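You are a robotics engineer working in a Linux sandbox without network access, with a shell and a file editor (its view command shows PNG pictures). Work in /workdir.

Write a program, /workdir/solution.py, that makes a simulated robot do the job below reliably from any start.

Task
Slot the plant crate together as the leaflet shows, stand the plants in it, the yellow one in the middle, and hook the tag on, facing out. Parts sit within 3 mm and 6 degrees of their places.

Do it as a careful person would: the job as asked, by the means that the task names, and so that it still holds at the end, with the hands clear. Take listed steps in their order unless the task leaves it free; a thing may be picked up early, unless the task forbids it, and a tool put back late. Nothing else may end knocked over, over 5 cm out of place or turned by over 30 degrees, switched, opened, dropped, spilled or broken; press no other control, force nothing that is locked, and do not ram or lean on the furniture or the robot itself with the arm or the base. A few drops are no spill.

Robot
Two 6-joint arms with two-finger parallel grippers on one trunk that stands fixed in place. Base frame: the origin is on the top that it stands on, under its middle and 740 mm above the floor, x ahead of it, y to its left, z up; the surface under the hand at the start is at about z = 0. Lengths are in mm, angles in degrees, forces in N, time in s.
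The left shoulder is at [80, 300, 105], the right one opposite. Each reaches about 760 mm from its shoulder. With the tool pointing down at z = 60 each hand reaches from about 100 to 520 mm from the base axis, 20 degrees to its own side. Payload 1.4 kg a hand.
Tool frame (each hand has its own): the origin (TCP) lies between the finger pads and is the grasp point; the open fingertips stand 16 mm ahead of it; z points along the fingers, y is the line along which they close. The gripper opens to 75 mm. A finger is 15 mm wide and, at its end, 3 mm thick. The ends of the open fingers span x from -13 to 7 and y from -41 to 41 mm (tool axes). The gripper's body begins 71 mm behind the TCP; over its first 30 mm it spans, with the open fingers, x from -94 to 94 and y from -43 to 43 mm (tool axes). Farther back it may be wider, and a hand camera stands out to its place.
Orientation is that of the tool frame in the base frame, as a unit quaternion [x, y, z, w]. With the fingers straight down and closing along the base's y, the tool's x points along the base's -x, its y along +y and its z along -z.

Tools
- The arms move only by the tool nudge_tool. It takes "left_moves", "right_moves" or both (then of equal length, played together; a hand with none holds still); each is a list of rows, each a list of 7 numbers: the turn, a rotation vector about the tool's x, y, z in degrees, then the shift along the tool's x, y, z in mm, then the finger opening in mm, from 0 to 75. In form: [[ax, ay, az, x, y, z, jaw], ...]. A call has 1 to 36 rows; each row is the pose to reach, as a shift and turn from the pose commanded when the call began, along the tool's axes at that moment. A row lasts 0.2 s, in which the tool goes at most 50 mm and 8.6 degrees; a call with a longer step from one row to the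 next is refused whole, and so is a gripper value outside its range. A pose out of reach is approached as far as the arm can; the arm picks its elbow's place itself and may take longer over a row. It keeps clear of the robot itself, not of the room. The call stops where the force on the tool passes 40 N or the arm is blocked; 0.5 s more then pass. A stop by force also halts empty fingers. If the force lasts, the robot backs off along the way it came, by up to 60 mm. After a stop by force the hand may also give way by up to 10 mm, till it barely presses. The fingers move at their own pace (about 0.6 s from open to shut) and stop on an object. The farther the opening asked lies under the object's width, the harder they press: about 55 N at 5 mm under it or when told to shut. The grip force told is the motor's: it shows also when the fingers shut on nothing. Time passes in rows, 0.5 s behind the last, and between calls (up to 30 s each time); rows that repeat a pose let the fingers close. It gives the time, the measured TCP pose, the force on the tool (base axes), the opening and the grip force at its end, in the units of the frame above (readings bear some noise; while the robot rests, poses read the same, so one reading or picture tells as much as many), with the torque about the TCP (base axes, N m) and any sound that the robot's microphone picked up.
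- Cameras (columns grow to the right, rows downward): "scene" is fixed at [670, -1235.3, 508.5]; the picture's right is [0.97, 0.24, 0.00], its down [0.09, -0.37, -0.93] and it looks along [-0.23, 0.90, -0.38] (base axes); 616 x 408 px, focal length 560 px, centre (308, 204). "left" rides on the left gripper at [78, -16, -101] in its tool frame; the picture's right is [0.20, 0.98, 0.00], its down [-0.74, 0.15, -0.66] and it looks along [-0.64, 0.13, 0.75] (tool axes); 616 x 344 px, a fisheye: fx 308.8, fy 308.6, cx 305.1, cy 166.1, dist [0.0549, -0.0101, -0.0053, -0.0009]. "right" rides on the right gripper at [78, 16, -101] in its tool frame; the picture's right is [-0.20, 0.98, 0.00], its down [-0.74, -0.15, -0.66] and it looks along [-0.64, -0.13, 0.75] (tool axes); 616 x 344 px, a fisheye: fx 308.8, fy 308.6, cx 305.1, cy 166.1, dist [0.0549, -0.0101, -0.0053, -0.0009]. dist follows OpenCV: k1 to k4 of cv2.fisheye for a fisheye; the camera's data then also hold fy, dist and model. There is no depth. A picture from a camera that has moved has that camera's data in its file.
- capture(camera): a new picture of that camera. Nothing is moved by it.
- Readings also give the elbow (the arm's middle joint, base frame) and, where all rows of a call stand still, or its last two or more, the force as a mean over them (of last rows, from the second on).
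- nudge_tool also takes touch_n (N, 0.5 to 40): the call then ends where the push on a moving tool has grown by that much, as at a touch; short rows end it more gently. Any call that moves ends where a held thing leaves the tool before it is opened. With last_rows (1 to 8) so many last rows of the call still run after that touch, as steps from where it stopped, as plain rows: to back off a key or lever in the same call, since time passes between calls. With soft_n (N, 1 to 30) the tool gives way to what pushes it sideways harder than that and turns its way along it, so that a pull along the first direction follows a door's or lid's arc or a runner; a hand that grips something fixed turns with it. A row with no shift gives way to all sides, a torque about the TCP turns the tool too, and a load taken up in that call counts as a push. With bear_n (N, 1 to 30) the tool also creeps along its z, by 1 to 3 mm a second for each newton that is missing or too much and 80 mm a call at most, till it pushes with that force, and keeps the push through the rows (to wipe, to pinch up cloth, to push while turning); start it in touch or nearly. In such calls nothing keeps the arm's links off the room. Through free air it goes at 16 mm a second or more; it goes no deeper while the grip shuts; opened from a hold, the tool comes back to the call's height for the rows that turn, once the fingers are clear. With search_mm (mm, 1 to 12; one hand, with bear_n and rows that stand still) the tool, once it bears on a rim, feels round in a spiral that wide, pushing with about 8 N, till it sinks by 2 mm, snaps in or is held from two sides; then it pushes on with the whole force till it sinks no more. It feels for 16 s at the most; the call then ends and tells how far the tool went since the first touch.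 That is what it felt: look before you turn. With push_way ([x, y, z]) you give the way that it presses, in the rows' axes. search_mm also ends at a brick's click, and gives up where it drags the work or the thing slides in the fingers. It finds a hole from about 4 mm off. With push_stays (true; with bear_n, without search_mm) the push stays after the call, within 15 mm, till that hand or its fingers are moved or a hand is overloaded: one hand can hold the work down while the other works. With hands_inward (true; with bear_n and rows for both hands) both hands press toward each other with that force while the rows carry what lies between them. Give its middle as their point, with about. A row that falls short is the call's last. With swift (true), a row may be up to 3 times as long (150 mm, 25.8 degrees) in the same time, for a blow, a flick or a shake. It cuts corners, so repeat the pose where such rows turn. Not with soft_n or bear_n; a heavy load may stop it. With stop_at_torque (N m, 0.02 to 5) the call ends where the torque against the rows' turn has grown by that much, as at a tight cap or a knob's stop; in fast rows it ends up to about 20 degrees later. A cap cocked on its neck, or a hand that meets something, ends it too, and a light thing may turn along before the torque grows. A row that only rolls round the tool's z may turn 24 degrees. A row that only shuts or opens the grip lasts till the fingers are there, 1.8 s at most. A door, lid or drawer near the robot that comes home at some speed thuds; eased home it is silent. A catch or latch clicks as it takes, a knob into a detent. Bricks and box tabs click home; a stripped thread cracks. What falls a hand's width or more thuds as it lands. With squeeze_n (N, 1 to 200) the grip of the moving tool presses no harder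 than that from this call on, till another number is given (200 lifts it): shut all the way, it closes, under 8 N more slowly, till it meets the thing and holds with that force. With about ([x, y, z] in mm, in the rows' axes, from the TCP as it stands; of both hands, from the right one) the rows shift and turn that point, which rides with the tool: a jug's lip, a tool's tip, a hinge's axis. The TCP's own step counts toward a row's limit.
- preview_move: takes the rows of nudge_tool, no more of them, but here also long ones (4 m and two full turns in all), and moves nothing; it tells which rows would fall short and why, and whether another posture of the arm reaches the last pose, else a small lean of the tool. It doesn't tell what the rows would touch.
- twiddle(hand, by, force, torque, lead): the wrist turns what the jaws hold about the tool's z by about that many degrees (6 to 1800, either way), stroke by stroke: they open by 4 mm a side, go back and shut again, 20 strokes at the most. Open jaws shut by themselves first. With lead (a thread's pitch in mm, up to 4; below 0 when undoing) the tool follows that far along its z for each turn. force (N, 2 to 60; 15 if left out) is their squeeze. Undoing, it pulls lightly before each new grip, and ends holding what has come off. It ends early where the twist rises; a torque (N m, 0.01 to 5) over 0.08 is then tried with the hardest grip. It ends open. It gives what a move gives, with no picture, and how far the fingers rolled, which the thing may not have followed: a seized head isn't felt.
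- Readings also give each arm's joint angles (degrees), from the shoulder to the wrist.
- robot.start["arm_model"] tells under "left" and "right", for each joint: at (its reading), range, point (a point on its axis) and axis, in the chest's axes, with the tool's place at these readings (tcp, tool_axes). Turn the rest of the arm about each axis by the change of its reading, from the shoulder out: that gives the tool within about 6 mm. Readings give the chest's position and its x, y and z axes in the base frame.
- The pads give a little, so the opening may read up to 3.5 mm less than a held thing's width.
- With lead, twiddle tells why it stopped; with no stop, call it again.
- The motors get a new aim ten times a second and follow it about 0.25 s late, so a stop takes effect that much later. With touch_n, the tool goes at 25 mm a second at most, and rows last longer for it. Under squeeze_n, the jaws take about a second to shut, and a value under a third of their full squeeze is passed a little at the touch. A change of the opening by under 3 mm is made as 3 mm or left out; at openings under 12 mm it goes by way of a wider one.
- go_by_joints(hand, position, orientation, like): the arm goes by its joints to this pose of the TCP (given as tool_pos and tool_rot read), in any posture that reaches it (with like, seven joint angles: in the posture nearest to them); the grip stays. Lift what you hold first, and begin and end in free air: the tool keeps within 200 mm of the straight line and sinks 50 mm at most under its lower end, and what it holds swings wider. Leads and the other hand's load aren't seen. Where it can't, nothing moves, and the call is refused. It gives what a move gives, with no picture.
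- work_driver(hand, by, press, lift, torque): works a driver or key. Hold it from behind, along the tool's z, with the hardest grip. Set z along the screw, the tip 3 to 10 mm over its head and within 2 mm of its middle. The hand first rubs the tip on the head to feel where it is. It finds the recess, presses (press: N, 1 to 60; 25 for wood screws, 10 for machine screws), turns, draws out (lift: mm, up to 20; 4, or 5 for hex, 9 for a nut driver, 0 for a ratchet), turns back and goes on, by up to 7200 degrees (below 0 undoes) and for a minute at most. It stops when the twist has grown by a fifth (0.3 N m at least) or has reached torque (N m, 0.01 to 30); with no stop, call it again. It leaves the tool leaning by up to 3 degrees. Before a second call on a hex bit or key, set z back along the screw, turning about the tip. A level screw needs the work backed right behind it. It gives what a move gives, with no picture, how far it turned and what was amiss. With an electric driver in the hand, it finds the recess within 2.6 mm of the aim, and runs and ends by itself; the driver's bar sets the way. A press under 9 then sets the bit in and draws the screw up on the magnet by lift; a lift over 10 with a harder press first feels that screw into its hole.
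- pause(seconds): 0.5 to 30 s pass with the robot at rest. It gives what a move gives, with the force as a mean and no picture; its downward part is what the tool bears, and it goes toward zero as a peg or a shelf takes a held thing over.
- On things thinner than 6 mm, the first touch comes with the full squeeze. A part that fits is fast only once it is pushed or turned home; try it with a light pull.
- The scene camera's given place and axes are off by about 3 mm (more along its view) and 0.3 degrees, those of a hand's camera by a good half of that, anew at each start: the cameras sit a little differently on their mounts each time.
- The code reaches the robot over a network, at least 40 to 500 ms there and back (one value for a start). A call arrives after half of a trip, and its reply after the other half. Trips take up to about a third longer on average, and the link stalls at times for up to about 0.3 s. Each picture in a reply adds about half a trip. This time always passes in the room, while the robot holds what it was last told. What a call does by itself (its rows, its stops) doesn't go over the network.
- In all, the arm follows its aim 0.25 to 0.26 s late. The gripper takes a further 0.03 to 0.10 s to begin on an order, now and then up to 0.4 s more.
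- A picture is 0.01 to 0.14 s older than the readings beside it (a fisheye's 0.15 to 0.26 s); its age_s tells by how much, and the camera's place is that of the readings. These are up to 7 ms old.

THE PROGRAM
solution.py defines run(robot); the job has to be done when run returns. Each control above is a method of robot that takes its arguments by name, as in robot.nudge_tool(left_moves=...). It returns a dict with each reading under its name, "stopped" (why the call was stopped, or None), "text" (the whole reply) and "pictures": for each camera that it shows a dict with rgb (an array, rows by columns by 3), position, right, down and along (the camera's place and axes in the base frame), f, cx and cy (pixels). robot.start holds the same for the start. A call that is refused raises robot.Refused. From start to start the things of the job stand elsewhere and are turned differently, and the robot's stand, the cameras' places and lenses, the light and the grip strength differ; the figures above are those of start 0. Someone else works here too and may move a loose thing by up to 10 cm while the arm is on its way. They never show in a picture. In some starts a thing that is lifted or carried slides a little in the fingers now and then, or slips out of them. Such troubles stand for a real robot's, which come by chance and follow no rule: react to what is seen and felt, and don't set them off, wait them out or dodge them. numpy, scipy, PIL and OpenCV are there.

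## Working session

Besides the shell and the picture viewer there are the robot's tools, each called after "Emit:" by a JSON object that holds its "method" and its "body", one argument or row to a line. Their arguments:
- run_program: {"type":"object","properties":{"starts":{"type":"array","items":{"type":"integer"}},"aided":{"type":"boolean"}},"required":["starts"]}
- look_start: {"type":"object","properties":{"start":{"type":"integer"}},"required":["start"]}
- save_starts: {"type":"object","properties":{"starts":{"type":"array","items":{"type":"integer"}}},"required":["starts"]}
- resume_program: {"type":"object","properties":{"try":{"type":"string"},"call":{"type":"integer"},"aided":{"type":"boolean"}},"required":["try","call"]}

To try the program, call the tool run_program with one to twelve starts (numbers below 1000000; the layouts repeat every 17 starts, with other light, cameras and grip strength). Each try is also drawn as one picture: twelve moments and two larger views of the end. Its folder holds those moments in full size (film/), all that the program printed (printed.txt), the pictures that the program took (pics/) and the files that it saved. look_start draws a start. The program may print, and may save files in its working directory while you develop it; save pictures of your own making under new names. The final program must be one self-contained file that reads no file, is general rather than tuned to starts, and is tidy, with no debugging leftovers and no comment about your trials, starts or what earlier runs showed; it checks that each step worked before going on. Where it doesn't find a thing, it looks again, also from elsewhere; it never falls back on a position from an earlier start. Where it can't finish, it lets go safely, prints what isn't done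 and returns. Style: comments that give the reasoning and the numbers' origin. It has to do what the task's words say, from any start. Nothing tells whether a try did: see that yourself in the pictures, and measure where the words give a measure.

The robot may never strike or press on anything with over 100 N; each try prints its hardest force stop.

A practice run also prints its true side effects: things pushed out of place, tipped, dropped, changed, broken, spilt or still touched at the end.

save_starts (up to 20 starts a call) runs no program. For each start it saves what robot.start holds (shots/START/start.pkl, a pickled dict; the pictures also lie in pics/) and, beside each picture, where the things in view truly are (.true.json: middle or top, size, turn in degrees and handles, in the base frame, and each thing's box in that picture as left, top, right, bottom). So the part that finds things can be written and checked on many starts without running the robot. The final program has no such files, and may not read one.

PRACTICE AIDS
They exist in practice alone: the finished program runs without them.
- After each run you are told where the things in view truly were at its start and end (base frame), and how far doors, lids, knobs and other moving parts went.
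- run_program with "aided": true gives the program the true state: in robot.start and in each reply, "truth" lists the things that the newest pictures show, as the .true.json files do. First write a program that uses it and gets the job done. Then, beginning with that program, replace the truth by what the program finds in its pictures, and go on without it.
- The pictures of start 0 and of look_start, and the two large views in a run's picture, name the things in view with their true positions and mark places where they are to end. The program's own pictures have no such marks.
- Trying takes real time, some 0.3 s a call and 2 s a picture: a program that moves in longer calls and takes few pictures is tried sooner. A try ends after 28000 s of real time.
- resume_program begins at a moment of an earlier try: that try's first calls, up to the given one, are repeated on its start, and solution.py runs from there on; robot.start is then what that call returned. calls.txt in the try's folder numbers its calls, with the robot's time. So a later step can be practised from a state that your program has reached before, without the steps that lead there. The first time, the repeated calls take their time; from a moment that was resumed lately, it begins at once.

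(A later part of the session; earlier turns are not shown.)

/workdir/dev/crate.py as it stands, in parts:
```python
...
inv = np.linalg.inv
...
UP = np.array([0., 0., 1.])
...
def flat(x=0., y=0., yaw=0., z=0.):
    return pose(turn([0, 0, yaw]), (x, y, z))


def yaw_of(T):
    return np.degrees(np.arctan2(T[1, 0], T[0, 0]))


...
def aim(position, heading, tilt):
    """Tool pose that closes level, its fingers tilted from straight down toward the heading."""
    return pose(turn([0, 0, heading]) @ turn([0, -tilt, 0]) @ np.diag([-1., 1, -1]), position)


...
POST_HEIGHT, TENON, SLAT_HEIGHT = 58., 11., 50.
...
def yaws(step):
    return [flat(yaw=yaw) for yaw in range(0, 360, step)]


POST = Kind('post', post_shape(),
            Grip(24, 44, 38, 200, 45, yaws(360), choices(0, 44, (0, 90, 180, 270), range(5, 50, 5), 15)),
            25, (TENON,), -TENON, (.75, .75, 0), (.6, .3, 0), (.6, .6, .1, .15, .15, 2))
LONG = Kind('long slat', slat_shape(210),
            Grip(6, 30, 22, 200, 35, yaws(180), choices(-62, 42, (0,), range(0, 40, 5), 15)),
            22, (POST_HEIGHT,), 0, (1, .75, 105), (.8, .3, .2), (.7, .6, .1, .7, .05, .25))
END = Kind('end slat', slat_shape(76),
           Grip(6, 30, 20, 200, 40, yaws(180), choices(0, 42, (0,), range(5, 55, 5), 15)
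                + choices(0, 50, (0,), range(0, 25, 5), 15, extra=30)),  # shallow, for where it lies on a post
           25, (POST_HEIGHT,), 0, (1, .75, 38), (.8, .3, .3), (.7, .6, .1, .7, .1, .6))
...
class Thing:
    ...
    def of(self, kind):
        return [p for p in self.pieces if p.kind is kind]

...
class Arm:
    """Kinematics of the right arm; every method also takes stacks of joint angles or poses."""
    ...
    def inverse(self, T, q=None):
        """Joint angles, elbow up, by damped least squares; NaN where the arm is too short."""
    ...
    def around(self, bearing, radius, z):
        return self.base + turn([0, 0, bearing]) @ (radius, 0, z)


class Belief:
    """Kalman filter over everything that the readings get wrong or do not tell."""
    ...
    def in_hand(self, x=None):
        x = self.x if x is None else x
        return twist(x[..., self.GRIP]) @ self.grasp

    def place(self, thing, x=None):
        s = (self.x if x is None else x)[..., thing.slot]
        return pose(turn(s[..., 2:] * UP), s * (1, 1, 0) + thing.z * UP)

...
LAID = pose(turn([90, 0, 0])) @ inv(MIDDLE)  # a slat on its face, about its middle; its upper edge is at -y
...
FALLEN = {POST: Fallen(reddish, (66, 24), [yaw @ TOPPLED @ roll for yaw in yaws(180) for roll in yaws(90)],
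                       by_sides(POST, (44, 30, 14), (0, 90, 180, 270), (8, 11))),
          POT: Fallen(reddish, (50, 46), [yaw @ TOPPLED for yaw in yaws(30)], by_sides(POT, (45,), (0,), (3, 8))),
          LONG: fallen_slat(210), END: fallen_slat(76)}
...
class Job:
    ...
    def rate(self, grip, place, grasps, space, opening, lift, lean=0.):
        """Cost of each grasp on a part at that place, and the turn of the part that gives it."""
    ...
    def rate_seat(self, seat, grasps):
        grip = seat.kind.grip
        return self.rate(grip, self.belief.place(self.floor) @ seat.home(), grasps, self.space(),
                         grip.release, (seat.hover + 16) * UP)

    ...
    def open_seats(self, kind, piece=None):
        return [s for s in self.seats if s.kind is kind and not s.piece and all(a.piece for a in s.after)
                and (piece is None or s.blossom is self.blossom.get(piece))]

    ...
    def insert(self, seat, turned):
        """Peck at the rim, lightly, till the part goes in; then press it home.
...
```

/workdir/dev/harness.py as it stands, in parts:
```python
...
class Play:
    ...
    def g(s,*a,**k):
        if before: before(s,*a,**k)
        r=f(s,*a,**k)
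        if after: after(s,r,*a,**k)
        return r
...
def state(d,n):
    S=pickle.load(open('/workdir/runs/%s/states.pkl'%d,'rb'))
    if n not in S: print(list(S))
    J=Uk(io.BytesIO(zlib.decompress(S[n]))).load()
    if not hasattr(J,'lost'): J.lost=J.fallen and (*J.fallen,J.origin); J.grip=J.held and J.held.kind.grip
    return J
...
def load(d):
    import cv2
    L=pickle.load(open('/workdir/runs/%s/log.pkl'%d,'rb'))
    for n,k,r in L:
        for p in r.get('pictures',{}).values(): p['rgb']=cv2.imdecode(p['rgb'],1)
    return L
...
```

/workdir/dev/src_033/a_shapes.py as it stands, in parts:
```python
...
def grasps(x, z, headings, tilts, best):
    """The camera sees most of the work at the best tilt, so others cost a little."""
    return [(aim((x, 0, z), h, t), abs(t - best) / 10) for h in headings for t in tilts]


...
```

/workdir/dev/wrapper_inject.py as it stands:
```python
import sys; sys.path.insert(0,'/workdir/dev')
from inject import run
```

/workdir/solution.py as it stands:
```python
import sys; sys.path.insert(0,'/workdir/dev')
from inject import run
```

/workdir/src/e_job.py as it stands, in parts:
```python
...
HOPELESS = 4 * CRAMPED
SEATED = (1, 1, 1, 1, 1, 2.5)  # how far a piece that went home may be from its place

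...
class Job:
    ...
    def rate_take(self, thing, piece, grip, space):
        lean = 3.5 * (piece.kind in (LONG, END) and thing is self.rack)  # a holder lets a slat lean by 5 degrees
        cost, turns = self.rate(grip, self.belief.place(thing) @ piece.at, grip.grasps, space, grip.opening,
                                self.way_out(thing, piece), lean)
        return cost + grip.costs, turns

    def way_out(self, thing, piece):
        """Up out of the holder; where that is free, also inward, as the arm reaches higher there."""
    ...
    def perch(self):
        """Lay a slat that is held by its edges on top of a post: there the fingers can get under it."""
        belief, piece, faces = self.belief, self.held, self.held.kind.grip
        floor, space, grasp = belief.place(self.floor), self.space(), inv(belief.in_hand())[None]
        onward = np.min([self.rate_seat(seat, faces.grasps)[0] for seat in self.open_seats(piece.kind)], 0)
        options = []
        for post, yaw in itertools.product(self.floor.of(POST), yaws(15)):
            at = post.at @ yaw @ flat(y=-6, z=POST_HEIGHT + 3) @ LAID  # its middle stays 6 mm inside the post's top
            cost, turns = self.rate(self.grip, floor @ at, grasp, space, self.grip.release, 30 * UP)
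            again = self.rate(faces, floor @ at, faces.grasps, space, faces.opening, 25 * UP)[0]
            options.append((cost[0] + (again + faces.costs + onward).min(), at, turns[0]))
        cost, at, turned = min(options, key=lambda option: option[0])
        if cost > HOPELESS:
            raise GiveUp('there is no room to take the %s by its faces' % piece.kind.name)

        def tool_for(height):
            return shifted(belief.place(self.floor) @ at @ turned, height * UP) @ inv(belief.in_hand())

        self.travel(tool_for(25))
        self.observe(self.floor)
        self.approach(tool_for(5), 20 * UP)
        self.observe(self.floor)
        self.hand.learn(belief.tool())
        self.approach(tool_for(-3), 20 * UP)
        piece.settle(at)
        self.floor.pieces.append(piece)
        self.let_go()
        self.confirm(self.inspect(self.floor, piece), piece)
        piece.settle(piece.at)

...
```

```bash
cd /workdir && cat dev/harness.py dev/inject.py dev/wrapper.py dev/build.sh dev/ed.py; cat dev/inject.json
```

```text
import sys,pickle,time,traceback,numpy as np,zlib
sys.path.insert(0,'/workdir/dev')
import crate as C
np.set_printoptions(precision=1,suppress=True,linewidth=220)
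class Rec:
    def __init__(s,robot): s.r=robot; s.start=robot.start; s.log=[('start',{},robot.start)]; s.Refused=robot.Refused; s.t=0
    def __getattr__(s,n):
        def f(**k):
            r=getattr(s.r,n)(**k); s.log.append((n,k,r)); s.t=r.get('time',s.t); return r
        return f
class Play:
    class Refused(Exception): pass
    def __init__(s,log): s.all=log; s.start=log[0][2]; s.log=log[:1]; s.t=0
    def __getattr__(s,n):
        def f(**k):
            if len(s.log)>=len(s.all): raise EOFError
            e=s.all[len(s.log)]; assert e[0]==n,(len(s.log),n,e[0]); s.log.append(e); s.t=e[2].get('time',s.t); return e[2]
        return f
R=None; J=None
OUT=sys.stdout
def P(*a): print('[%d]'%(len(R.log)-1),*a,file=OUT,flush=True)
def say(*a):
    P('SAY',*a)
    if OUT is not sys.stdout: print(*a)

def wrap(cls,name,after=None,before=None):
    f=getattr(cls,name)
    def g(s,*a,**k):
        if before: before(s,*a,**k)
        r=f(s,*a,**k)
        if after: after(s,r,*a,**k)
        return r
    setattr(cls,name,g)
last={}; OV=[]
_track=C.track
def track(view,pieces,expected,spread,others,rng):
    m=_track(view,pieces,expected,spread,others,rng); last.update(m=m,view=view,jump=C.untwist(C.inv(expected)@m.T),spread=spread); OV.append((len(R.log)-1,m.samples.pixels.astype(np.float32),m.found.copy(),m.share)); return m

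def ms():
    m=last['m']; j=last['jump']; return 'n%d %.2f d%.0f'%(m.seen,m.share,j@C.inv(last['spread'])@j)
import io
STATES={}
SHARED=lambda:[C.POST,C.LONG,C.END,C.POT,C.TAG]+[k.shape for k in (C.POST,C.LONG,C.END,C.POT,C.TAG)]+[k.grip for k in (C.POST,C.LONG,C.END,C.POT,C.TAG)]+[f.grip for f in C.FALLEN.values()]
class Pk(pickle.Pickler):
    def persistent_id(s,o):
        if o is R: return -1
        if isinstance(o,(C.Kind,C.Shape,C.Grip)):
            for i,k in enumerate(SHARED()):
                if o is k: return i
class Uk(pickle.Unpickler):
    def persistent_load(s,i): return R if i==-1 else SHARED()[i]
def snap(tag=None):
    f=io.BytesIO(); Pk(f).dump(J); STATES[len(R.log)-1 if tag is None else tag]=zlib.compress(f.getvalue())
def state(d,n):
    S=pickle.load(open('/workdir/runs/%s/states.pkl'%d,'rb'))
    if n not in S: print(list(S))
    J=Uk(io.BytesIO(zlib.decompress(S[n]))).load()
    if not hasattr(J,'lost'): J.lost=J.fallen and (*J.fallen,J.origin); J.grip=J.held and J.held.kind.grip
    return J
def hook():
    C.track=track; C.print=say
    _b=C.blooms
    def blooms(v,T,b):
        r=_b(v,T,b); pts=np.array(list(C.itertools.product(range(-15,16,5),range(-15,16,5),(75,85)))); ro,co,sh=v.cells(v.project(C.apply(T,pts)))
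        if r is not None: P('    blooms',b.__name__,'%.2f'%b(*v.image[ro,co][sh].T).mean(),r)
        return r
    C.blooms=blooms
    def init(s,r,*a):
        global J; J=s
    wrap(C.Job,'__init__',init)
    wrap(C.Job,'see',lambda s,r,v,t,*a:P('  see',t.name,ms(),s.belief.x[t.slot],'off',s.belief.offset,'' if r else 'FAIL %s'%r))
    wrap(C.Job,'see_held',lambda s,r,v:P('  held',ms(),s.belief.x[18:24],'mount',s.belief.x[12:15],'w',s.hand.width,'' if r else 'FAIL'))
    wrap(C.Job,'refit',lambda s,r,v,p,sp,*a:P('  refit',p.kind.name,ms(),C.untwist(p.at),'' if r else 'FAIL %s'%r))
    wrap(C.Job,'locate',lambda s,r,t,*a:P('locate',t.name,r,s.belief.x[t.slot],t.z,'off',s.belief.offset))
    def tilt(T): return 'tilt %.0f'%np.degrees(np.arccos(-T[2,2]))
    wrap(C.Job,'take',before=lambda s,t,p,gr,y,g:P('TAKE',p.kind.name,t.name,p.at[:2,3],'heading %.0f'%C.yaw_of(p.at@y@g@np.diag([-1.,1,-1,1])),tilt(g),'t',R.t,'cpu %.0f'%time.process_time()))
    wrap(C.Job,'insert',before=lambda s,seat,y:P('INSERT',seat.kind.name,seat.at[:2,3],'turn %.0f'%C.yaw_of(y)),after=lambda s,r,seat,y:P('HOME'))
    wrap(C.Job,'choose',before=lambda s,*a:snap())
    wrap(C.Job,'put',before=lambda s,*a:snap())
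    wrap(C.Job,'find_again',before=lambda s,t:P('FIND',t.name))
    wrap(C.Job,'set_down',before=lambda s:P('STAGE'))
    wrap(C.Job,'perch',before=lambda s:P('PERCH'))
    wrap(C.Job,'locate_lying',lambda s,r,t,*a:P('locate_lying',r,s.belief.x[t.slot],t.z,C.untwist(t.pieces[0].at)))
    wrap(C.Hand,'learn',lambda s,r,*a:P('  lag',np.round(s.lag*10)))
    def prof(fr,ev,arg):
        if ev=='return' and fr.f_code.co_name=='measure' and arg is not None: P(' ERR',np.round(arg,2).tolist(),'F',R.log[-2][2].get('right_contact_force'))
        if ev=='return' and fr.f_code.co_name=='take' and 'miss' in fr.f_locals: P(' miss',fr.f_locals['miss'],'w',J.hand.width)
    sys.setprofile(prof)
def run(robot,live=True):
    global R,OUT
    if live: OUT=open('detail.txt','w')
    R=Rec(robot) if live else robot; hook()
    try: C.run(R)
    except EOFError: pass
    except Exception: say(traceback.format_exc())
    finally:
        sys.setprofile(None); P('end t',R.t,'cpu %.0f'%time.process_time())
        snap('end'); pickle.dump(STATES,open('states.pkl' if live else '/workdir/runs/%s/states.pkl'%sys.argv[1],'wb'))
        pickle.dump(OV,open('ov.pkl' if live else '/workdir/runs/%s/ov.pkl'%sys.argv[1],'wb'))
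        if live:
            import cv2
            for n,k,r in R.log:
                for p in r.get('pictures',{}).values(): p['rgb']=cv2.imencode('.png',np.ascontiguousarray(p['rgb']))[1]
            pickle.dump(R.log,open('log.pkl','wb'))
def load(d):
    import cv2
    L=pickle.load(open('/workdir/runs/%s/log.pkl'%d,'rb'))
    for n,k,r in L:
        for p in r.get('pictures',{}).values(): p['rgb']=cv2.imdecode(p['rgb'],1)
    return L
if __name__=='__main__':
  import harness; harness.run(harness.Play(load(sys.argv[1])[:int(sys.argv[2])+1 if len(sys.argv)>2 else None]),False)
"""practice only: go on from a saved state of an earlier try, with a made-up trouble.  Settings in dev/inject.json"""
import sys,json,pickle,time,traceback,numpy as np
sys.path.insert(0,'/workdir/dev')
import harness as H, crate as C
class Done(Exception): pass
class Slippy(H.Rec):
    """opens the fingers for a moment once the tool has risen so far with a part in it"""
    rises=(); z0=None
    rise=property(lambda s:s.rises[0] if s.rises else None)
    def nudge_tool(s,**k):
        J=H.J; fake=False
        if not J.held: s.z0=None
        if s.rise is not None and J.held:
            if s.z0 is None: s.z0=J.arm.forward(J.hand.command)[2,3]
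            rows=np.array(k['right_moves']); T=J.arm.forward(J.hand.command)
            z=C.apply(T,rows[:,3:6])[:,2]-s.z0
            if (z>s.rise).any():
                m=int((z>s.rise).argmax()); rows=np.vstack([rows,rows[-1:],rows[-1:],rows[-1:]])[:m+3]
                rows[m:m+2,6]=min(75,J.hand.width+14); k=dict(k,right_moves=rows.tolist()); H.P('slip at',s.rises.pop(0)); s.z0=None; fake=True
        r=s.r.nudge_tool(**k)
        if fake: r['stopped']='the held thing left the tool'; r['text']+=r['stopped']; H.P('INJECTED slip')
        s.log.append(('nudge_tool',k,r)); s.t=r['time']; return r
def run(robot):
    cfg=json.load(open('/workdir/dev/inject.json'))
    H.OUT=open('detail.txt','w'); H.R=R=Slippy(robot); H.hook()
    J=H.J=H.state(cfg['try'],cfg['call']); R.rises=cfg.get('rise',[])
    exec(cfg.get('code',''),dict(J=J,C=C,np=np,H=H,shift=lambda names,*d:shift(J,names,*d)))
    J.survey=lambda:None
    n0=sum(bool(s.piece) for s in J.seats); step=J.step
    def limited():
        if sum(bool(s.piece) for s in J.seats)>=n0+cfg.get('parts',1): raise Done
        step()
    H.snap=(lambda snap:lambda *a:(J.__dict__.pop('survey',0),J.__dict__.pop('step',0),snap(*a),J.__dict__.update(step=limited)))(H.snap)
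    J.step=limited
    try:
        try: J.do(); H.say('all done')
        except Done: H.say('parts done')
        except (C.GiveUp,C.Retry) as why: H.say('Stopped:',why)
        J.leave()
    except Exception: H.say(traceback.format_exc())
    finally:
        import cv2
        sys.setprofile(None); H.P('end t',R.t,'cpu %.0f'%time.process_time())
        H.snap('end'); pickle.dump(H.STATES,open('states.pkl','wb')); pickle.dump(H.OV,open('ov.pkl','wb'))
        for n,k,r in R.log:
            for p in r.get('pictures',{}).values(): p['rgb']=cv2.imencode('.png',np.ascontiguousarray(p['rgb']))[1]
        pickle.dump(R.log,open('log.pkl','wb'))
def shift(J,names,dx,dy,yaw):
    ts=[t for t in J.things if t.name in names]; c=J.belief.place(ts[0])
    M=C.flat(dx,dy)@c@C.flat(yaw=yaw)@C.inv(c)
    for t in ts:
        T=M@J.belief.place(t); J.belief.x[t.slot]=(*T[:2,3],C.yaw_of(T))
import sys; sys.path.insert(0,'/workdir/dev')
from harness import run
cd /workdir; cat src/a_shapes.py src/b_vision.py src/c_arm.py src/d_search.py src/e_job.py > dev/crate.py
def sub(f,a,b,n=1):
    p='/workdir/src/'+f+'.py'; s=open(p).read()
    assert s.count(a)>=1,(f,a[:60]); assert n!=1 or s.count(a)==1,('many',f,a[:60])
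    open(p,'w').write(s.replace(a,b))
def cut(f,a,b,new):
    """replace from the start of a up to (not including) b"""
    p='/workdir/src/'+f+'.py'; s=open(p).read()
    i=s.index(a); j=s.index(b,i+1) if b else len(s)
    open(p,'w').write(s[:i]+new+s[j:])
{"try":"033_start46","call":"end","parts":3}
```

```bash
cd /workdir && ls runs | tail -40 && cat > dev/perchcheck.py <<'E'
import sys; sys.path.insert(0,'/workdir/dev')
import harness as H, crate as C, numpy as np, pickle, itertools, time
from crate import *
for d in sys.argv[1:]:
    L=H.load(d); H.R=H.Play(L)
    S=pickle.load(open('/workdir/runs/%s/states.pkl'%d,'rb'))
    for n in S:
        if n=='end': continue
        try: J=H.state(d,n)
        except Exception as e: print(d,n,'ERR',e); break
        if not J.held or J.held.kind not in (LONG,END): continue
        kind=J.held.kind; g=FALLEN[kind].grip; J.grip=g
        out=[]
        t0=time.time()
        for gi in [int(np.argmin(g.costs)), int(np.argmin(g.costs+100*(np.abs(g.grasps[:,0,3])<5)))]:
            belief=J.belief; belief.grasp=inv(g.grasps[gi]); belief.x[Belief.GRIP]=0
            piece, faces = J.held, kind.grip
            floor, space, grasp = belief.place(J.floor), J.space(), inv(belief.in_hand())[None]
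            onward = np.min([J.rate_seat(seat, faces.grasps)[0] for seat in J.open_seats(piece.kind)], 0)
            options=[]
            for post, yaw in itertools.product(J.floor.of(POST), yaws(15)):
                at = post.at @ yaw @ flat(y=-6, z=POST_HEIGHT + 3) @ LAID
                cost, turns = J.rate(J.grip, floor @ at, grasp, space, J.grip.release, 30 * UP)
                again = J.rate(faces, floor @ at, faces.grasps, space, faces.opening, 25 * UP)[0]
                tot=again+faces.costs+onward
                options.append((cost[0]+tot.min(),cost[0],again[tot.argmin()],onward[tot.argmin()],tot.argmin(),*post.at[:2,3],yaw_of(at)))
            out.append(np.round(min(options),0))
        print(d,n,kind.name,*out,'%.1fs'%(time.time()-t0))
E
python dev/perchcheck.py 028_start41 028_start42 028_start44 028_start45 028_start46 028_start47 2>&1 | tail -40
```

```text
020_start20
020_start21
020_start22
020_start23
021_start22
021_start25
021_start27
021_start28
021_start29
021_start30
021_start31
021_start32
022_start22
023_start22
024_start10
024_start33
024_start34
024_start35
024_start36
024_start37
024_start38
024_start39
024_start40
025_start33
026_start33
027_start33
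028_start10
028_start41
028_start42
028_start43
028_start44
028_start45
028_start46
028_start47
029_start46
030_start46
031_start46
032_start46
033_start46
034_start46
028_start41 181 long slat [  inf    1.   inf    6.    0. -112.  -45.    0.] [ 40.  31.   9.   0.   3. 112. -44. -15.] 11.9s
028_start41 213 long slat [  inf    1.   inf   inf    0. -112.  -44.    0.] [  inf    1.   inf   inf    0. -112.  -44.    0.] 11.0s
028_start41 243 end slat [  inf    1.   inf    8.    0. -112.  -45.    0.] [  inf    1.   inf    8.    0. -112.  -45.    0.] 15.8s
028_start41 273 end slat [  inf    2.   inf   inf    0. -113.  -44.  -29.] [  inf    1.   inf   inf    0. -113.  -44.  136.] 13.7s
028_start42 159 long slat [  inf    1.   inf    3.    0. -112.  -45.  -90.] [  inf    1.   inf    3.    0. -112.  -45.  165.] 11.3s
028_start42 213 long slat [  inf    1.   inf    3.    0. -112.  -45.  -90.] [  inf    1.   inf    3.    0. -112.  -45.  165.] 12.5s
028_start42 243 end slat [  inf    0.   inf    3.    0. -112.  -44. -180.] [  inf    0.   inf    3.    0. -112.  -44.  120.] 11.8s
028_start42 277 end slat [  inf    1.   inf    4.    0. -112.  -44. -180.] [  inf    1.   inf    4.    0. -112.  -44.  120.] 12.9s
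028_start44 164 long slat [  inf    2.   inf    5.    0. -113.  -45.   -0.] [ 31.  18.  12.   0.   4. 113. -46. -30.] 11.6s
028_start44 205 long slat [  inf    2.   inf    5.    0. -112.  -46.    0.] [ 29.  17.  12.   0.   4. 113. -46. -31.] 11.5s
028_start44 233 end slat [  inf    2.   inf    5.    0. -112.  -45.    1.] [  inf    2.   inf    5.    0. -112.  -45.  151.] 12.8s
028_start44 261 end slat [  inf    3.   inf   inf    0. -112.  -44.  136.] [  inf    2.   inf   inf    0. -112.  -44.  151.] 14.1s
028_start45 162 long slat [  inf    1.   inf    3.    0. -112.   45.   -0.] [  inf    1.   inf    3.    0. -112.  -44.  -75.] 10.2s
028_start45 196 long slat [  inf    1.   inf    3.    0. -112.   45.    1.] [  inf    1.   inf    3.    0. -112.   45.    1.] 12.4s
028_start45 226 end slat [  inf    1.   inf    4.    0. -112.   45.    1.] [  inf    1.   inf    4.    0. -111.  -44.   30.] 13.6s
028_start45 256 end slat [  inf    2.   inf   inf    0. -112.  -44.  105.] [  inf    1.   inf   inf    0. -112.  -44.  105.] 13.9s
028_start46 164 long slat [  inf    2.   inf    4.    0. -113.  -45.  180.] [  inf    2.   inf    4.    0. -113.  -45.   -0.] 10.3s
028_start46 194 long slat [  inf    2.   inf    4.    0. -112.  -45.  180.] [  inf    2.   inf    4.    0. -112.  -45.   -0.] 9.9s
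028_start46 222 end slat [  inf    2.   inf    4.    0. -112.  -44. -179.] [  inf    2.   inf    4.    0. -112.  -44. -179.] 13.7s
028_start46 252 end slat [  inf    2.   inf    5.    0. -112.  -44. -179.] [  inf    2.   inf    5.    0. -112.  -44. -179.] 13.5s
028_start47 176 long slat [  inf    0.   inf    1.    0. -112.  -45. -179.] [  inf    0.   inf    1.    0. -112.  -45.  -29.] 10.5s
028_start47 208 long slat [  inf    0.   inf    1.    0. -112.  -45. -179.] [  inf    0.   inf    1.    0. -112.  -45.  -29.] 10.2s
028_start47 235 end slat [  inf    0.   inf    3.    0. -112.  -44.    2.] [  inf    0.   inf    3.    0. -112.  -44.  167.] 14.2s
028_start47 265 end slat [  inf    0.   inf    4.    0. -112.  -44.    2.] [  inf    0.   inf    4.    0. -112.  -44.  167.] 12.7s
```

```bash
cd /workdir && cat > /tmp/reach.py <<'E'
import sys; sys.path.insert(0,'/workdir/dev')
import harness as H, crate as C, numpy as np
from crate import *
L=H.load('028_start46'); arm=Arm(L[0][2])
print(arm.range, arm.at); print(arm.points, arm.axes)
for z in (81,25):
  for tilt in (90,80,70,60,50):
    print('z',z,'tilt',tilt,' rows r, cols heading rel. to bearing; best room over roll +-90')
    hs=np.arange(-120,121,15)
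    print('    ',' '.join('%4d'%h for h in hs))
    for r in range(250,700,75):
        T=np.array([[aim(arm.around(0,r,z),h,tilt)@flat(yaw=s) for h in hs] for s in (-90,90)])
        room=arm.room(arm.inverse(T)).max(0)
        print('%4d'%r,' '.join('%4d'%x for x in room))
E
python /tmp/reach.py
```

```text
[[-148.  173.]
 [ -88.  118.]
 [   2.  175.]
 [ -88.   88.]
 [   2.  178.]
 [-118.  118.]] [ 0.4 25.9 73.6 82.1 89.7  0.3]
[[  60.1 -300.1   64.1]
 [  80.1 -299.9  105. ]
 [ 195.3 -299.2  342.6]
 [ 446.8 -297.5  361.6]
 [ 484.3 -297.2  286.6]
 [ 443.9 -297.3  252.3]] [[ 0.  0.  1.]
 [-0.  1.  0.]
 [-0.  1.  0.]
 [-0.  1.  0.]
 [-1. -0.  0.]
 [-0.  0. -1.]]
z 81 tilt 90  rows r, cols heading rel. to bearing; best room over roll +-90
     -120 -105  -90  -75  -60  -45  -30  -15    0   15   30   45   60   75   90  105  120
 250  -33  -27  -33  -26  -20  -13  -30  -24 -131  -24  -30  -13  -20  -26  -33  -27  -33
 325  -47  -57  -47  -38  -30   -5  -13  -23  -35  -23  -13   -5  -30  -38  -47  -57  -47
 400  -90  -90  -90  -56    2    5   -1   -7  -13   -7   -1    5    2  -56  -90  -90  -90
 475  -90  -90  -90   -7    8   17   10    4    0    4   10   17    8   -7  -90  -90  -90
 550  -90  -90  -90   -4   12   25   21   16   12   16   21   25   12   -4  -90  -90  -90
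 625  -90  -90  -90  -90   14   28   27   27   24   27   27   28   14  -90  -90  -90  -90
z 81 tilt 80  rows r, cols heading rel. to bearing; best room over roll +-90
     -120 -105  -90  -75  -60  -45  -30  -15    0   15   30   45   60   75   90  105  120
 250  -27  -20  -12   -3   11    8    4   -7  -15   -7    4    8   11   -3  -12  -20  -27
 325  -39  -30  -18   -2    8   14   15    5   -1    5   15   14    7   -2  -18  -30  -39
 400  -90  -45  -27   -7    9   20   29   19   13   19   29   20    9   -7  -27  -45  -90
 475  -90  -90  -46  -32   11   24   35   26   21   26   35   24   11  -32  -46  -90  -90
 550  -90  -90  -90  -47   13   27   38   33   29   33   38   27   13  -47  -90  -90  -90
 625  -90  -90  -90  -90   -2   29   37   32   28   32   37   29   -2  -90  -90  -90  -90
z 81 tilt 70  rows r, cols heading rel. to bearing; best room over roll +-90
     -120 -105  -90  -75  -60  -45  -30  -15    0   15   30   45   60   75   90  105  120
 250  -21  -14   -5    6   19   18   12    0   -5    0   12   18   19    6   -5  -14  -21
 325  -31  -21   -7   10   18   22   21   10    4   10   21   22   18   10   -7  -21  -31
 400  -90  -33  -12   10   18   26   35   25   19   25   35   26   18   10  -12  -33  -90
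 475  -90  -90  -25    0   20   29   43   38   30   38   43   29   20    0  -25  -90  -90
 550  -90  -90  -90  -57   21   32   46   37   30   37   46   32   21  -57  -90  -90  -90
 625  -90  -90  -90  -90  -19   33   45   36   29   36   45   33  -19  -90  -90  -90  -90
z 81 tilt 60  rows r, cols heading rel. to bearing; best room over roll +-90
     -120 -105  -90  -75  -60  -45  -30  -15    0   15   30   45   60   75   90  105  120
 250  -14   -7    1   16   28   29   19    9    4    9   19   29   28   16    1   -7  -14
 325  -23  -12   -2   18   28   32   29   19   12   19   29   32   28   18   -2  -12  -23
 400  -41  -21  -14   16   28   35   43   33   26   33   43   35   28   16  -14  -21  -41
 475  -90  -90  -28    3   29   37   49   42   31   42   49   37   29    3  -28  -90  -90
 550  -90  -90  -90  -61   23   39   51   41   31   41   51   39   23  -61  -90  -90  -90
 625  -90  -90  -90  -90  -27   11   49   40   30   40   49   11  -27  -90  -90  -90  -90
z 81 tilt 50  rows r, cols heading rel. to bearing; best room over roll +-90
     -120 -105  -90  -75  -60  -45  -30  -15    0   15   30   45   60   75   90  105  120
 250   -8   -1    8   21   36   37   26   18   13   18   26   37   36   21    8   -1   -8
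 325  -14   -9    5   22   38   42   36   28   22   28   36   42   38   22    5   -9  -14
 400  -28  -15   -5   18   39   44   51   42   33   42   51   44   39   18   -5  -15  -28
 475  -90  -90  -37    3   36   45   55   45   32   45   55   45   36    3  -37  -90  -90
 550  -90  -90  -90  -59  -34   47   56   44   31   44   56   47  -34  -59  -90  -90  -90
 625  -90  -90  -90  -90  -31  -11   30   43   31   43   30  -11  -31  -90  -90  -90  -90
z 25 tilt 90  rows r, cols heading rel. to bearing; best room over roll +-90
     -120 -105  -90  -75  -60  -45  -30  -15    0   15   30   45   60   75   90  105  120
 250  -26  -19  -26  -19  -11   -4  -52  -36 -104  -36  -52   -4  -11  -19  -26  -19  -26
 325  -42  -53  -42  -32  -23  -18  -30  -44  -58  -44  -30  -18  -23  -32  -42  -53  -42
 400  -90  -90  -90  -52    2   -4  -13  -22  -30  -22  -13   -4    2  -52  -90  -90  -90
 475  -90  -90  -90   -7    6    8    0   -6  -11   -6    0    8    6   -7  -90  -90  -90
 550  -90  -90  -90   -4   12   22   14    7    3    7   14   22   12   -4  -90  -90  -90
 625  -90  -90  -90  -90   14   27   27   21   17   21   27   27   14  -90  -90  -90  -90
z 25 tilt 80  rows r, cols heading rel. to bearing; best room over roll +-90
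     -120 -105  -90  -75  -60  -45  -30  -15    0   15   30   45   60   75   90  105  120
 250  -19  -11   -2    8   11    8    2  -27 -102  -27    2    8   11    8   -2  -11  -19
 325  -33  -22  -10    1    8   14    6  -14  -31  -14    6   14    7    0  -10  -22  -33
 400  -90  -38  -20    0    9   20   14    1   -7    1   14   20    9    0  -20  -38  -90
 475  -90  -90  -39  -11   11   24   24   13    7   13   24   24   11  -11  -39  -90  -90
 550  -90  -90  -90  -47   13   27   35   25   20   25   35   27   13  -47  -90  -90  -90
 625  -90  -90  -90  -90   -2   29   37   32   28   32   37   29   -2  -90  -90  -90  -90
z 25 tilt 70  rows r, cols heading rel. to bearing; best room over roll +-90
     -120 -105  -90  -75  -60  -45  -30  -15    0   15   30   45   60   75   90  105  120
 250  -11   -3    3   17   19   18    6   -6  -25   -6    6   18   19   17    3   -3  -11
 325  -23  -12   -3   20   18   22   17    7    0    7   17   22   18   20   -3  -12  -23
 400  -48  -24   -9   19   18   26   33   23   16   23   33   26   18   19   -9  -24  -48
 475  -90  -90  -16   10   20   29   43   35   29   35   43   29   20   10  -16  -90  -90
 550  -90  -90  -90  -57   21   32   46   37   30   37   46   32   21  -57  -90  -90  -90
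 625  -90  -90  -90  -90  -19   33   45   36   29   36   45   33  -19  -90  -90  -90  -90
z 25 tilt 60  rows r, cols heading rel. to bearing; best room over roll +-90
     -120 -105  -90  -75  -60  -45  -30  -15    0   15   30   45   60   75   90  105  120
 250   -4    2   12   28   28   26   12    0   -7    0   12   26   28   28   11    2   -4
 325  -13   -2    6   29   28   32   23   12    5   12   23   32   28   29    6   -2  -13
 400  -31  -12   -4   26   28   35   38   28   22   28   38   35   28   26   -4  -12  -31
 475  -90  -90  -28   15   29   37   49   42   31   42   49   37   29   15  -28  -90  -90
 550  -90  -90  -90  -61   30   39   51   41   31   41   51   39   30  -61  -90  -90  -90
 625  -90  -90  -90  -90  -27   24   52   40   30   40   52   24  -27  -90  -90  -90  -90
z 25 tilt 50  rows r, cols heading rel. to bearing; best room over roll +-90
     -120 -105  -90  -75  -60  -45  -30  -15    0   15   30   45   60   75   90  105  120
 250    3    9   20   34   38   29   17    8    2    8   18   29   37   33   20    9    3
 325   -4    0   15   34   38   42   29   20   14   20   29   42   38   34   15    0   -4
 400  -17  -15    5   29   39   44   45   36   29   36   45   44   39   29    5  -15  -17
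 475  -90  -21  -37   16   39   45   55   45   32   45   55   45   39   16  -37  -21  -90
 550  -90  -90  -90  -59   20   47   56   44   31   44   56   47   20  -59  -90  -90  -90
 625  -90  -90  -90  -90  -31  -11   39   43   31   43   39  -11  -31  -90  -90  -90  -90
```

```bash
cd /workdir && python - <<'E'
import sys; sys.path.insert(0,'dev'); from ed import *
sub('e_job',"""        lean = 3.5 * (piece.kind in (LONG, END) and thing is self.rack)  # a holder lets a slat lean by 5 degrees
        cost, turns = self.rate(grip, self.belief.place(thing) @ piece.at, grip.grasps, space, grip.opening,
                                self.way_out(thing, piece), lean)
""","""        lean = 0.
        if grip in (LONG.grip, END.grip):  # a holder lets a slat lean by 5 degrees
            lean = TIP_UP if piece.lies else 3.5 * (thing is self.rack)
        cost, turns = self.rate(grip, self.belief.place(thing) @ piece.at, grip.grasps, space, grip.opening,
                                self.way_out(thing, piece), lean)
""")
sub('e_job',"again = self.rate(faces, floor @ at, faces.grasps, space, faces.opening, 25 * UP)[0]","again = self.rate(faces, floor @ at, faces.grasps, space, faces.opening, 25 * UP, TIP_UP)[0]")
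sub('e_job',"SEATED = ","TIP_UP = 20.  # the wrist cannot hold the fingers level, so they tip a flat slat up by this much as they shut\nSEATED = ")
E
sh dev/build.sh; sed -i 's/faces.opening, 25 \* UP)\[0\]/faces.opening, 25 * UP,TIP_UP)[0]/' dev/perchcheck.py
for d in 41 42 44 45 46 47; do python dev/perchcheck.py 028_start$d > /tmp/pc$d.txt 2>&1 & done; wait; cat /tmp/pc4*.txt; nproc
```

```text
028_start41 181 long slat [  24.    3.   20.    0.    3. -112.  -45.  -90.] [  27.    6.   20.    0.    3. -112.  -45.   30.] 56.2s
028_start41 213 long slat [  28.    5.   20.    1.    7. -112.  -44.   60.] [  31.    8.   21.    1.    7. -113.   45.    0.] 50.2s
028_start41 243 end slat [  49.    5.   34.    6.    9. -112.  -45.   60.] [  52.    8.   34.    6.    9. -112.  -45.   60.] 71.0s
028_start41 273 end slat [  50.    5.   34.    7.    9. -113.  -44.   61.] [  52.    8.   34.    7.    9. -113.  -44.   61.] 52.2s
028_start42 159 long slat [  23.    3.   20.    0.    3. -112.   46.  -89.] [ 25.   5.  20.   0.   2. 112. -46. -90.] 53.6s
028_start42 213 long slat [  24.    4.   20.    0.    3. -112.   46.  -89.] [ 25.   5.  20.   0.   2. 113. -46. -90.] 50.8s
028_start42 243 end slat [  48.    4.   34.    6.    9. -112.   46. -134.] [  49.    5.   34.    6.    9. -112.   46. -134.] 65.6s
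028_start42 277 end slat [  51.    4.   37.    6.    9. -113.   46. -135.] [  52.    5.   37.    6.    9. -113.   46. -135.] 58.7s
028_start44 164 long slat [  30.   10.   20.    0.    3. -113.   45.  -91.] [  30.    4.   26.    0.    3. -113.   45.  -31.] 53.7s
028_start44 205 long slat [  30.    8.   22.    1.    2. -112.   46.   16.] [ 29.  17.  12.   0.   4. 113. -46. -31.] 47.8s
028_start44 233 end slat [  46.    3.   33.    6.    9. -112.  -45. -134.] [  48.    5.   33.    6.    9. -112.  -45. -134.] 60.1s
028_start44 261 end slat [  50.    4.   36.    6.    9. -112.  -44.   61.] [  51.    5.   36.    6.    9. -112.  -44.   61.] 62.9s
028_start45 162 long slat [  23.    2.   20.    0.    3. -112.   45.  -90.] [  25.    5.   20.    0.    3. -112.   45.  -90.] 49.8s
028_start45 196 long slat [  25.    4.   22.    0.    3. -112.   45.  -89.] [  27.    5.   22.    0.    3. -112.   45.  -89.] 49.0s
028_start45 226 end slat [ 50.   6.  35.   6.   9. 113. -44. -45.] [ 50.   5.  35.   6.   9. 113. -44. -45.] 55.6s
028_start45 256 end slat [ 50.   6.  34.   7.   9. 113. -44. -45.] [ 50.   6.  34.   7.   9. 113. -44. -45.] 62.4s
028_start46 164 long slat [ 29.   7.  20.   0.   6. 112. -46. -45.] [ 28.   6.  20.   1.   2. 112. -46. -60.] 54.7s
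028_start46 194 long slat [ 29.   8.  21.   1.   3. 113. -46. -46.] [ 28.   6.  20.   1.   2. 113. -46. -61.] 46.3s
028_start46 222 end slat [ 52.   7.  36.   6.   9. 112. -45. -31.] [ 50.   5.  36.   6.   9. 112. -45. -31.] 60.5s
028_start46 252 end slat [ 54.   8.  36.   7.   9. 112. -45. -30.] [ 52.   6.  36.   7.   9. 112. -45. -30.] 64.0s
028_start47 176 long slat [  23.    3.   20.    0.    3. -112.   45.  -90.] [ 23.   1.  21.   0.   1. 112. -46. -75.] 52.8s
028_start47 208 long slat [ 24.   4.  20.   0.   2. 113. -45. -45.] [ 23.   1.  21.   0.   1. 113. -45. -75.] 52.1s
028_start47 235 end slat [ 45.   4.  32.   6.   9. 113. -45. -30.] [ 43.   2.  32.   6.   9. 113. -45. -30.] 64.3s
028_start47 265 end slat [ 47.   4.  32.   7.   9. 112. -45. -44.] [ 47.   3.  33.   7.   9. 112. -45. -29.] 58.3s
2
```

```bash
cd /workdir && tail -12 runs/028_start10/detail.txt; tail -5 runs/028_start10/calls.txt; python - <<'E'
import sys; sys.path.insert(0,'/workdir/dev')
import harness as H, crate as C, numpy as np
L=H.load('028_start10'); H.R=H.Play(L); J=H.state('028_start10','end')
print(J.lost, J.held, [s.piece is not None for s in J.seats], getattr(J,'fallen',0))
E
```

```text
[157]   see crate floor n405 0.95 d0 [ 426.3 -318.7  -47.5] off [-0.  -0.4  0.1 -2.3 -1.1  0.1] 
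[157]   refit post n115 0.96 d0 [ 111.9   45.2   20.2    0.    -0.1 -179.9] 
[157] TAKE long slat timber board [ 0.  60.3] heading -180 tilt 20 t 253.4 cpu 77
[160]   see timber board n594 0.92 d1 [230.2 -69.7 -51.3] off [ 0.  -0.4 -0.  -2.3 -0.4  0.1] 
[163]   see timber board n622 0.91 d0 [230.  -69.5 -51.3] off [ 0.  -0.5 -0.  -2.3 -0.3  0. ] 
[168]   held n66 0.92 d1 [-2.5  0.   4.  -0.4  0.4 -0.2] mount [-0.4  0.1 -0.8] w 5.2 
[168]  miss [ 1.4 -1.1 -2.8  0.3  0.2  0. ] w 5.2
[169] SAY Trying again: a part has slipped
[172]   see timber board n254 0.80 d0 [229.5 -70.  -51.2] off [-0.  -0.4 -0.1 -2.  -0.6 -0.1] 
[172]   refit long slat n127 0.29 d18 [ 0. 60.  8.  0.  0.  0.] FAIL False
[172] SAY Stopped: a long slat has fallen where it cannot be taken by its faces.  Not done: long slat, long slat, end slat, end slat, plant, plant, plant, tag.
[173] end t 286.1 cpu 81
169 275.7 s nudge_tool
170 276.9 s nudge_tool
171 280.1 s nudge_tool
172 280.2 s capture
173 286.1 s nudge_tool
(<crate.Piece object at 0x7f33d6ce9640>, array([281.8, -25. ,  89.5]), (<crate.Thing object at 0x7f33d74f7890>, array([[ 1.,  0.,  0.,  0.],
       [ 0.,  1.,  0., 60.],
       [ 0.,  0.,  1.,  8.],
       [ 0.,  0.,  0.,  1.]]))) None [True, True, True, True, False, False, False, False, False, False, False, False] (<crate.Piece object at 0x7f33d6ce9640>, array([281.8, -25. ,  89.5]))
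```

```bash
cd /workdir && echo '{"try":"028_start10","call":"end","parts":2}' > dev/inject.json && cp dev/wrapper_inject.py solution.py
```

```text
(no output)
```

Emit:
{"method": "resume_program", "body": {
  "try": "028_start10",
  "call": 173
}}

```text
start 10: the program ran to its end; ended at 640 s after 181 calls; force stops 0; side effects: none; picture: runs/035_start10/film.png
truly, at the start (base frame, mm): crate floor middle [416.0, -321.0, 10.0], turned -48.0 degrees; grooved corner post middle [87.0, -78.0, 44.0], turned -51.0 degrees; grooved corner post middle [119.0, -119.0, 44.0], turned 39.0 degrees; grooved corner post middle [152.0, -160.0, 44.0], turned 39.0 degrees; grooved corner post middle [184.0, -200.0, 44.0], turned -51.0 degrees; long slat middle [315.0, 4.0, 33.0], turned -51.0 degrees; long slat middle [268.0, -33.0, 33.0], turned -51.0 degrees; end slat middle [170.0, -38.0, 33.0], turned -51.0 degrees; end slat middle [242.0, -129.0, 33.0], turned -51.0 degrees; pink dwarf dianthus middle [619.0, -459.0, 54.0], turned 44.0 degrees; yellow dwarf dianthus middle [717.0, -531.0, 54.0], turned 114.0 degrees; pink dwarf dianthus middle [726.0, -425.0, 54.0], turned -176.0 degrees; chalk tag middle [596.0, -564.0, 34.0], turned -46.0 degrees; crate timber board middle [221.0, -71.0, 10.0], turned -51.0 degrees; plant crate leaflet middle [616.0, -27.0, 133.0], turned -48.0 degrees; crate plant board middle [668.0, -495.0, 24.0], turned -46.0 degrees
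truly, at the end (base frame, mm): crate floor middle [416.0, -321.0, 10.0], turned -48.0 degrees; grooved corner post middle [524.0, -374.0, 44.0], turned 133.0 degrees; grooved corner post middle [374.0, -208.0, 44.0], turned -138.0 degrees; grooved corner post middle [458.0, -434.0, 44.0], turned 43.0 degrees; grooved corner post middle [307.0, -268.0, 44.0], turned -48.0 degrees; long slat middle [363.0, 38.0, 33.0], turned -56.0 degrees; long slat middle [276.0, -16.0, 11.0], turned -56.0 degrees; end slat middle [207.0, 20.0, 33.0], turned -56.0 degrees; end slat middle [275.0, -94.0, 33.0], turned -56.0 degrees; pink dwarf dianthus middle [619.0, -459.0, 54.0], turned 44.0 degrees; yellow dwarf dianthus middle [717.0, -531.0, 54.0], turned 114.0 degrees; pink dwarf dianthus middle [726.0, -425.0, 54.0], turned -176.0 degrees; chalk tag middle [596.0, -564.0, 34.0], turned -46.0 degrees; crate timber board middle [261.0, -30.0, 10.0], turned -56.0 degrees; plant crate leaflet middle [616.0, -27.0, 133.0], turned -48.0 degrees; crate plant board middle [668.0, -495.0, 24.0], turned -46.0 degrees
Trying again: the loose part is not where it was
Trying again: the fingers did not close on the long slat
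Trying again: the hand is not at the long slat
Trying again: the fingers did not close on the long slat
Trying again: the fingers did not close on the long slat
Trying again: the fingers did not close on the long slat
Trying again: the fingers did not close on the long slat
Trying again: the fingers did not close on the long slat
Trying again: the fingers did not close on the long slat
Trying again: the fingers did not close on the long slat
Trying again: the fingers did not close on the long slat
Trying again: the fingers did not close on the long slat
Trying again: the hand is not at the long slat
Trying again: the loose part is not where it was
Stopped: too many attempts at one part
```

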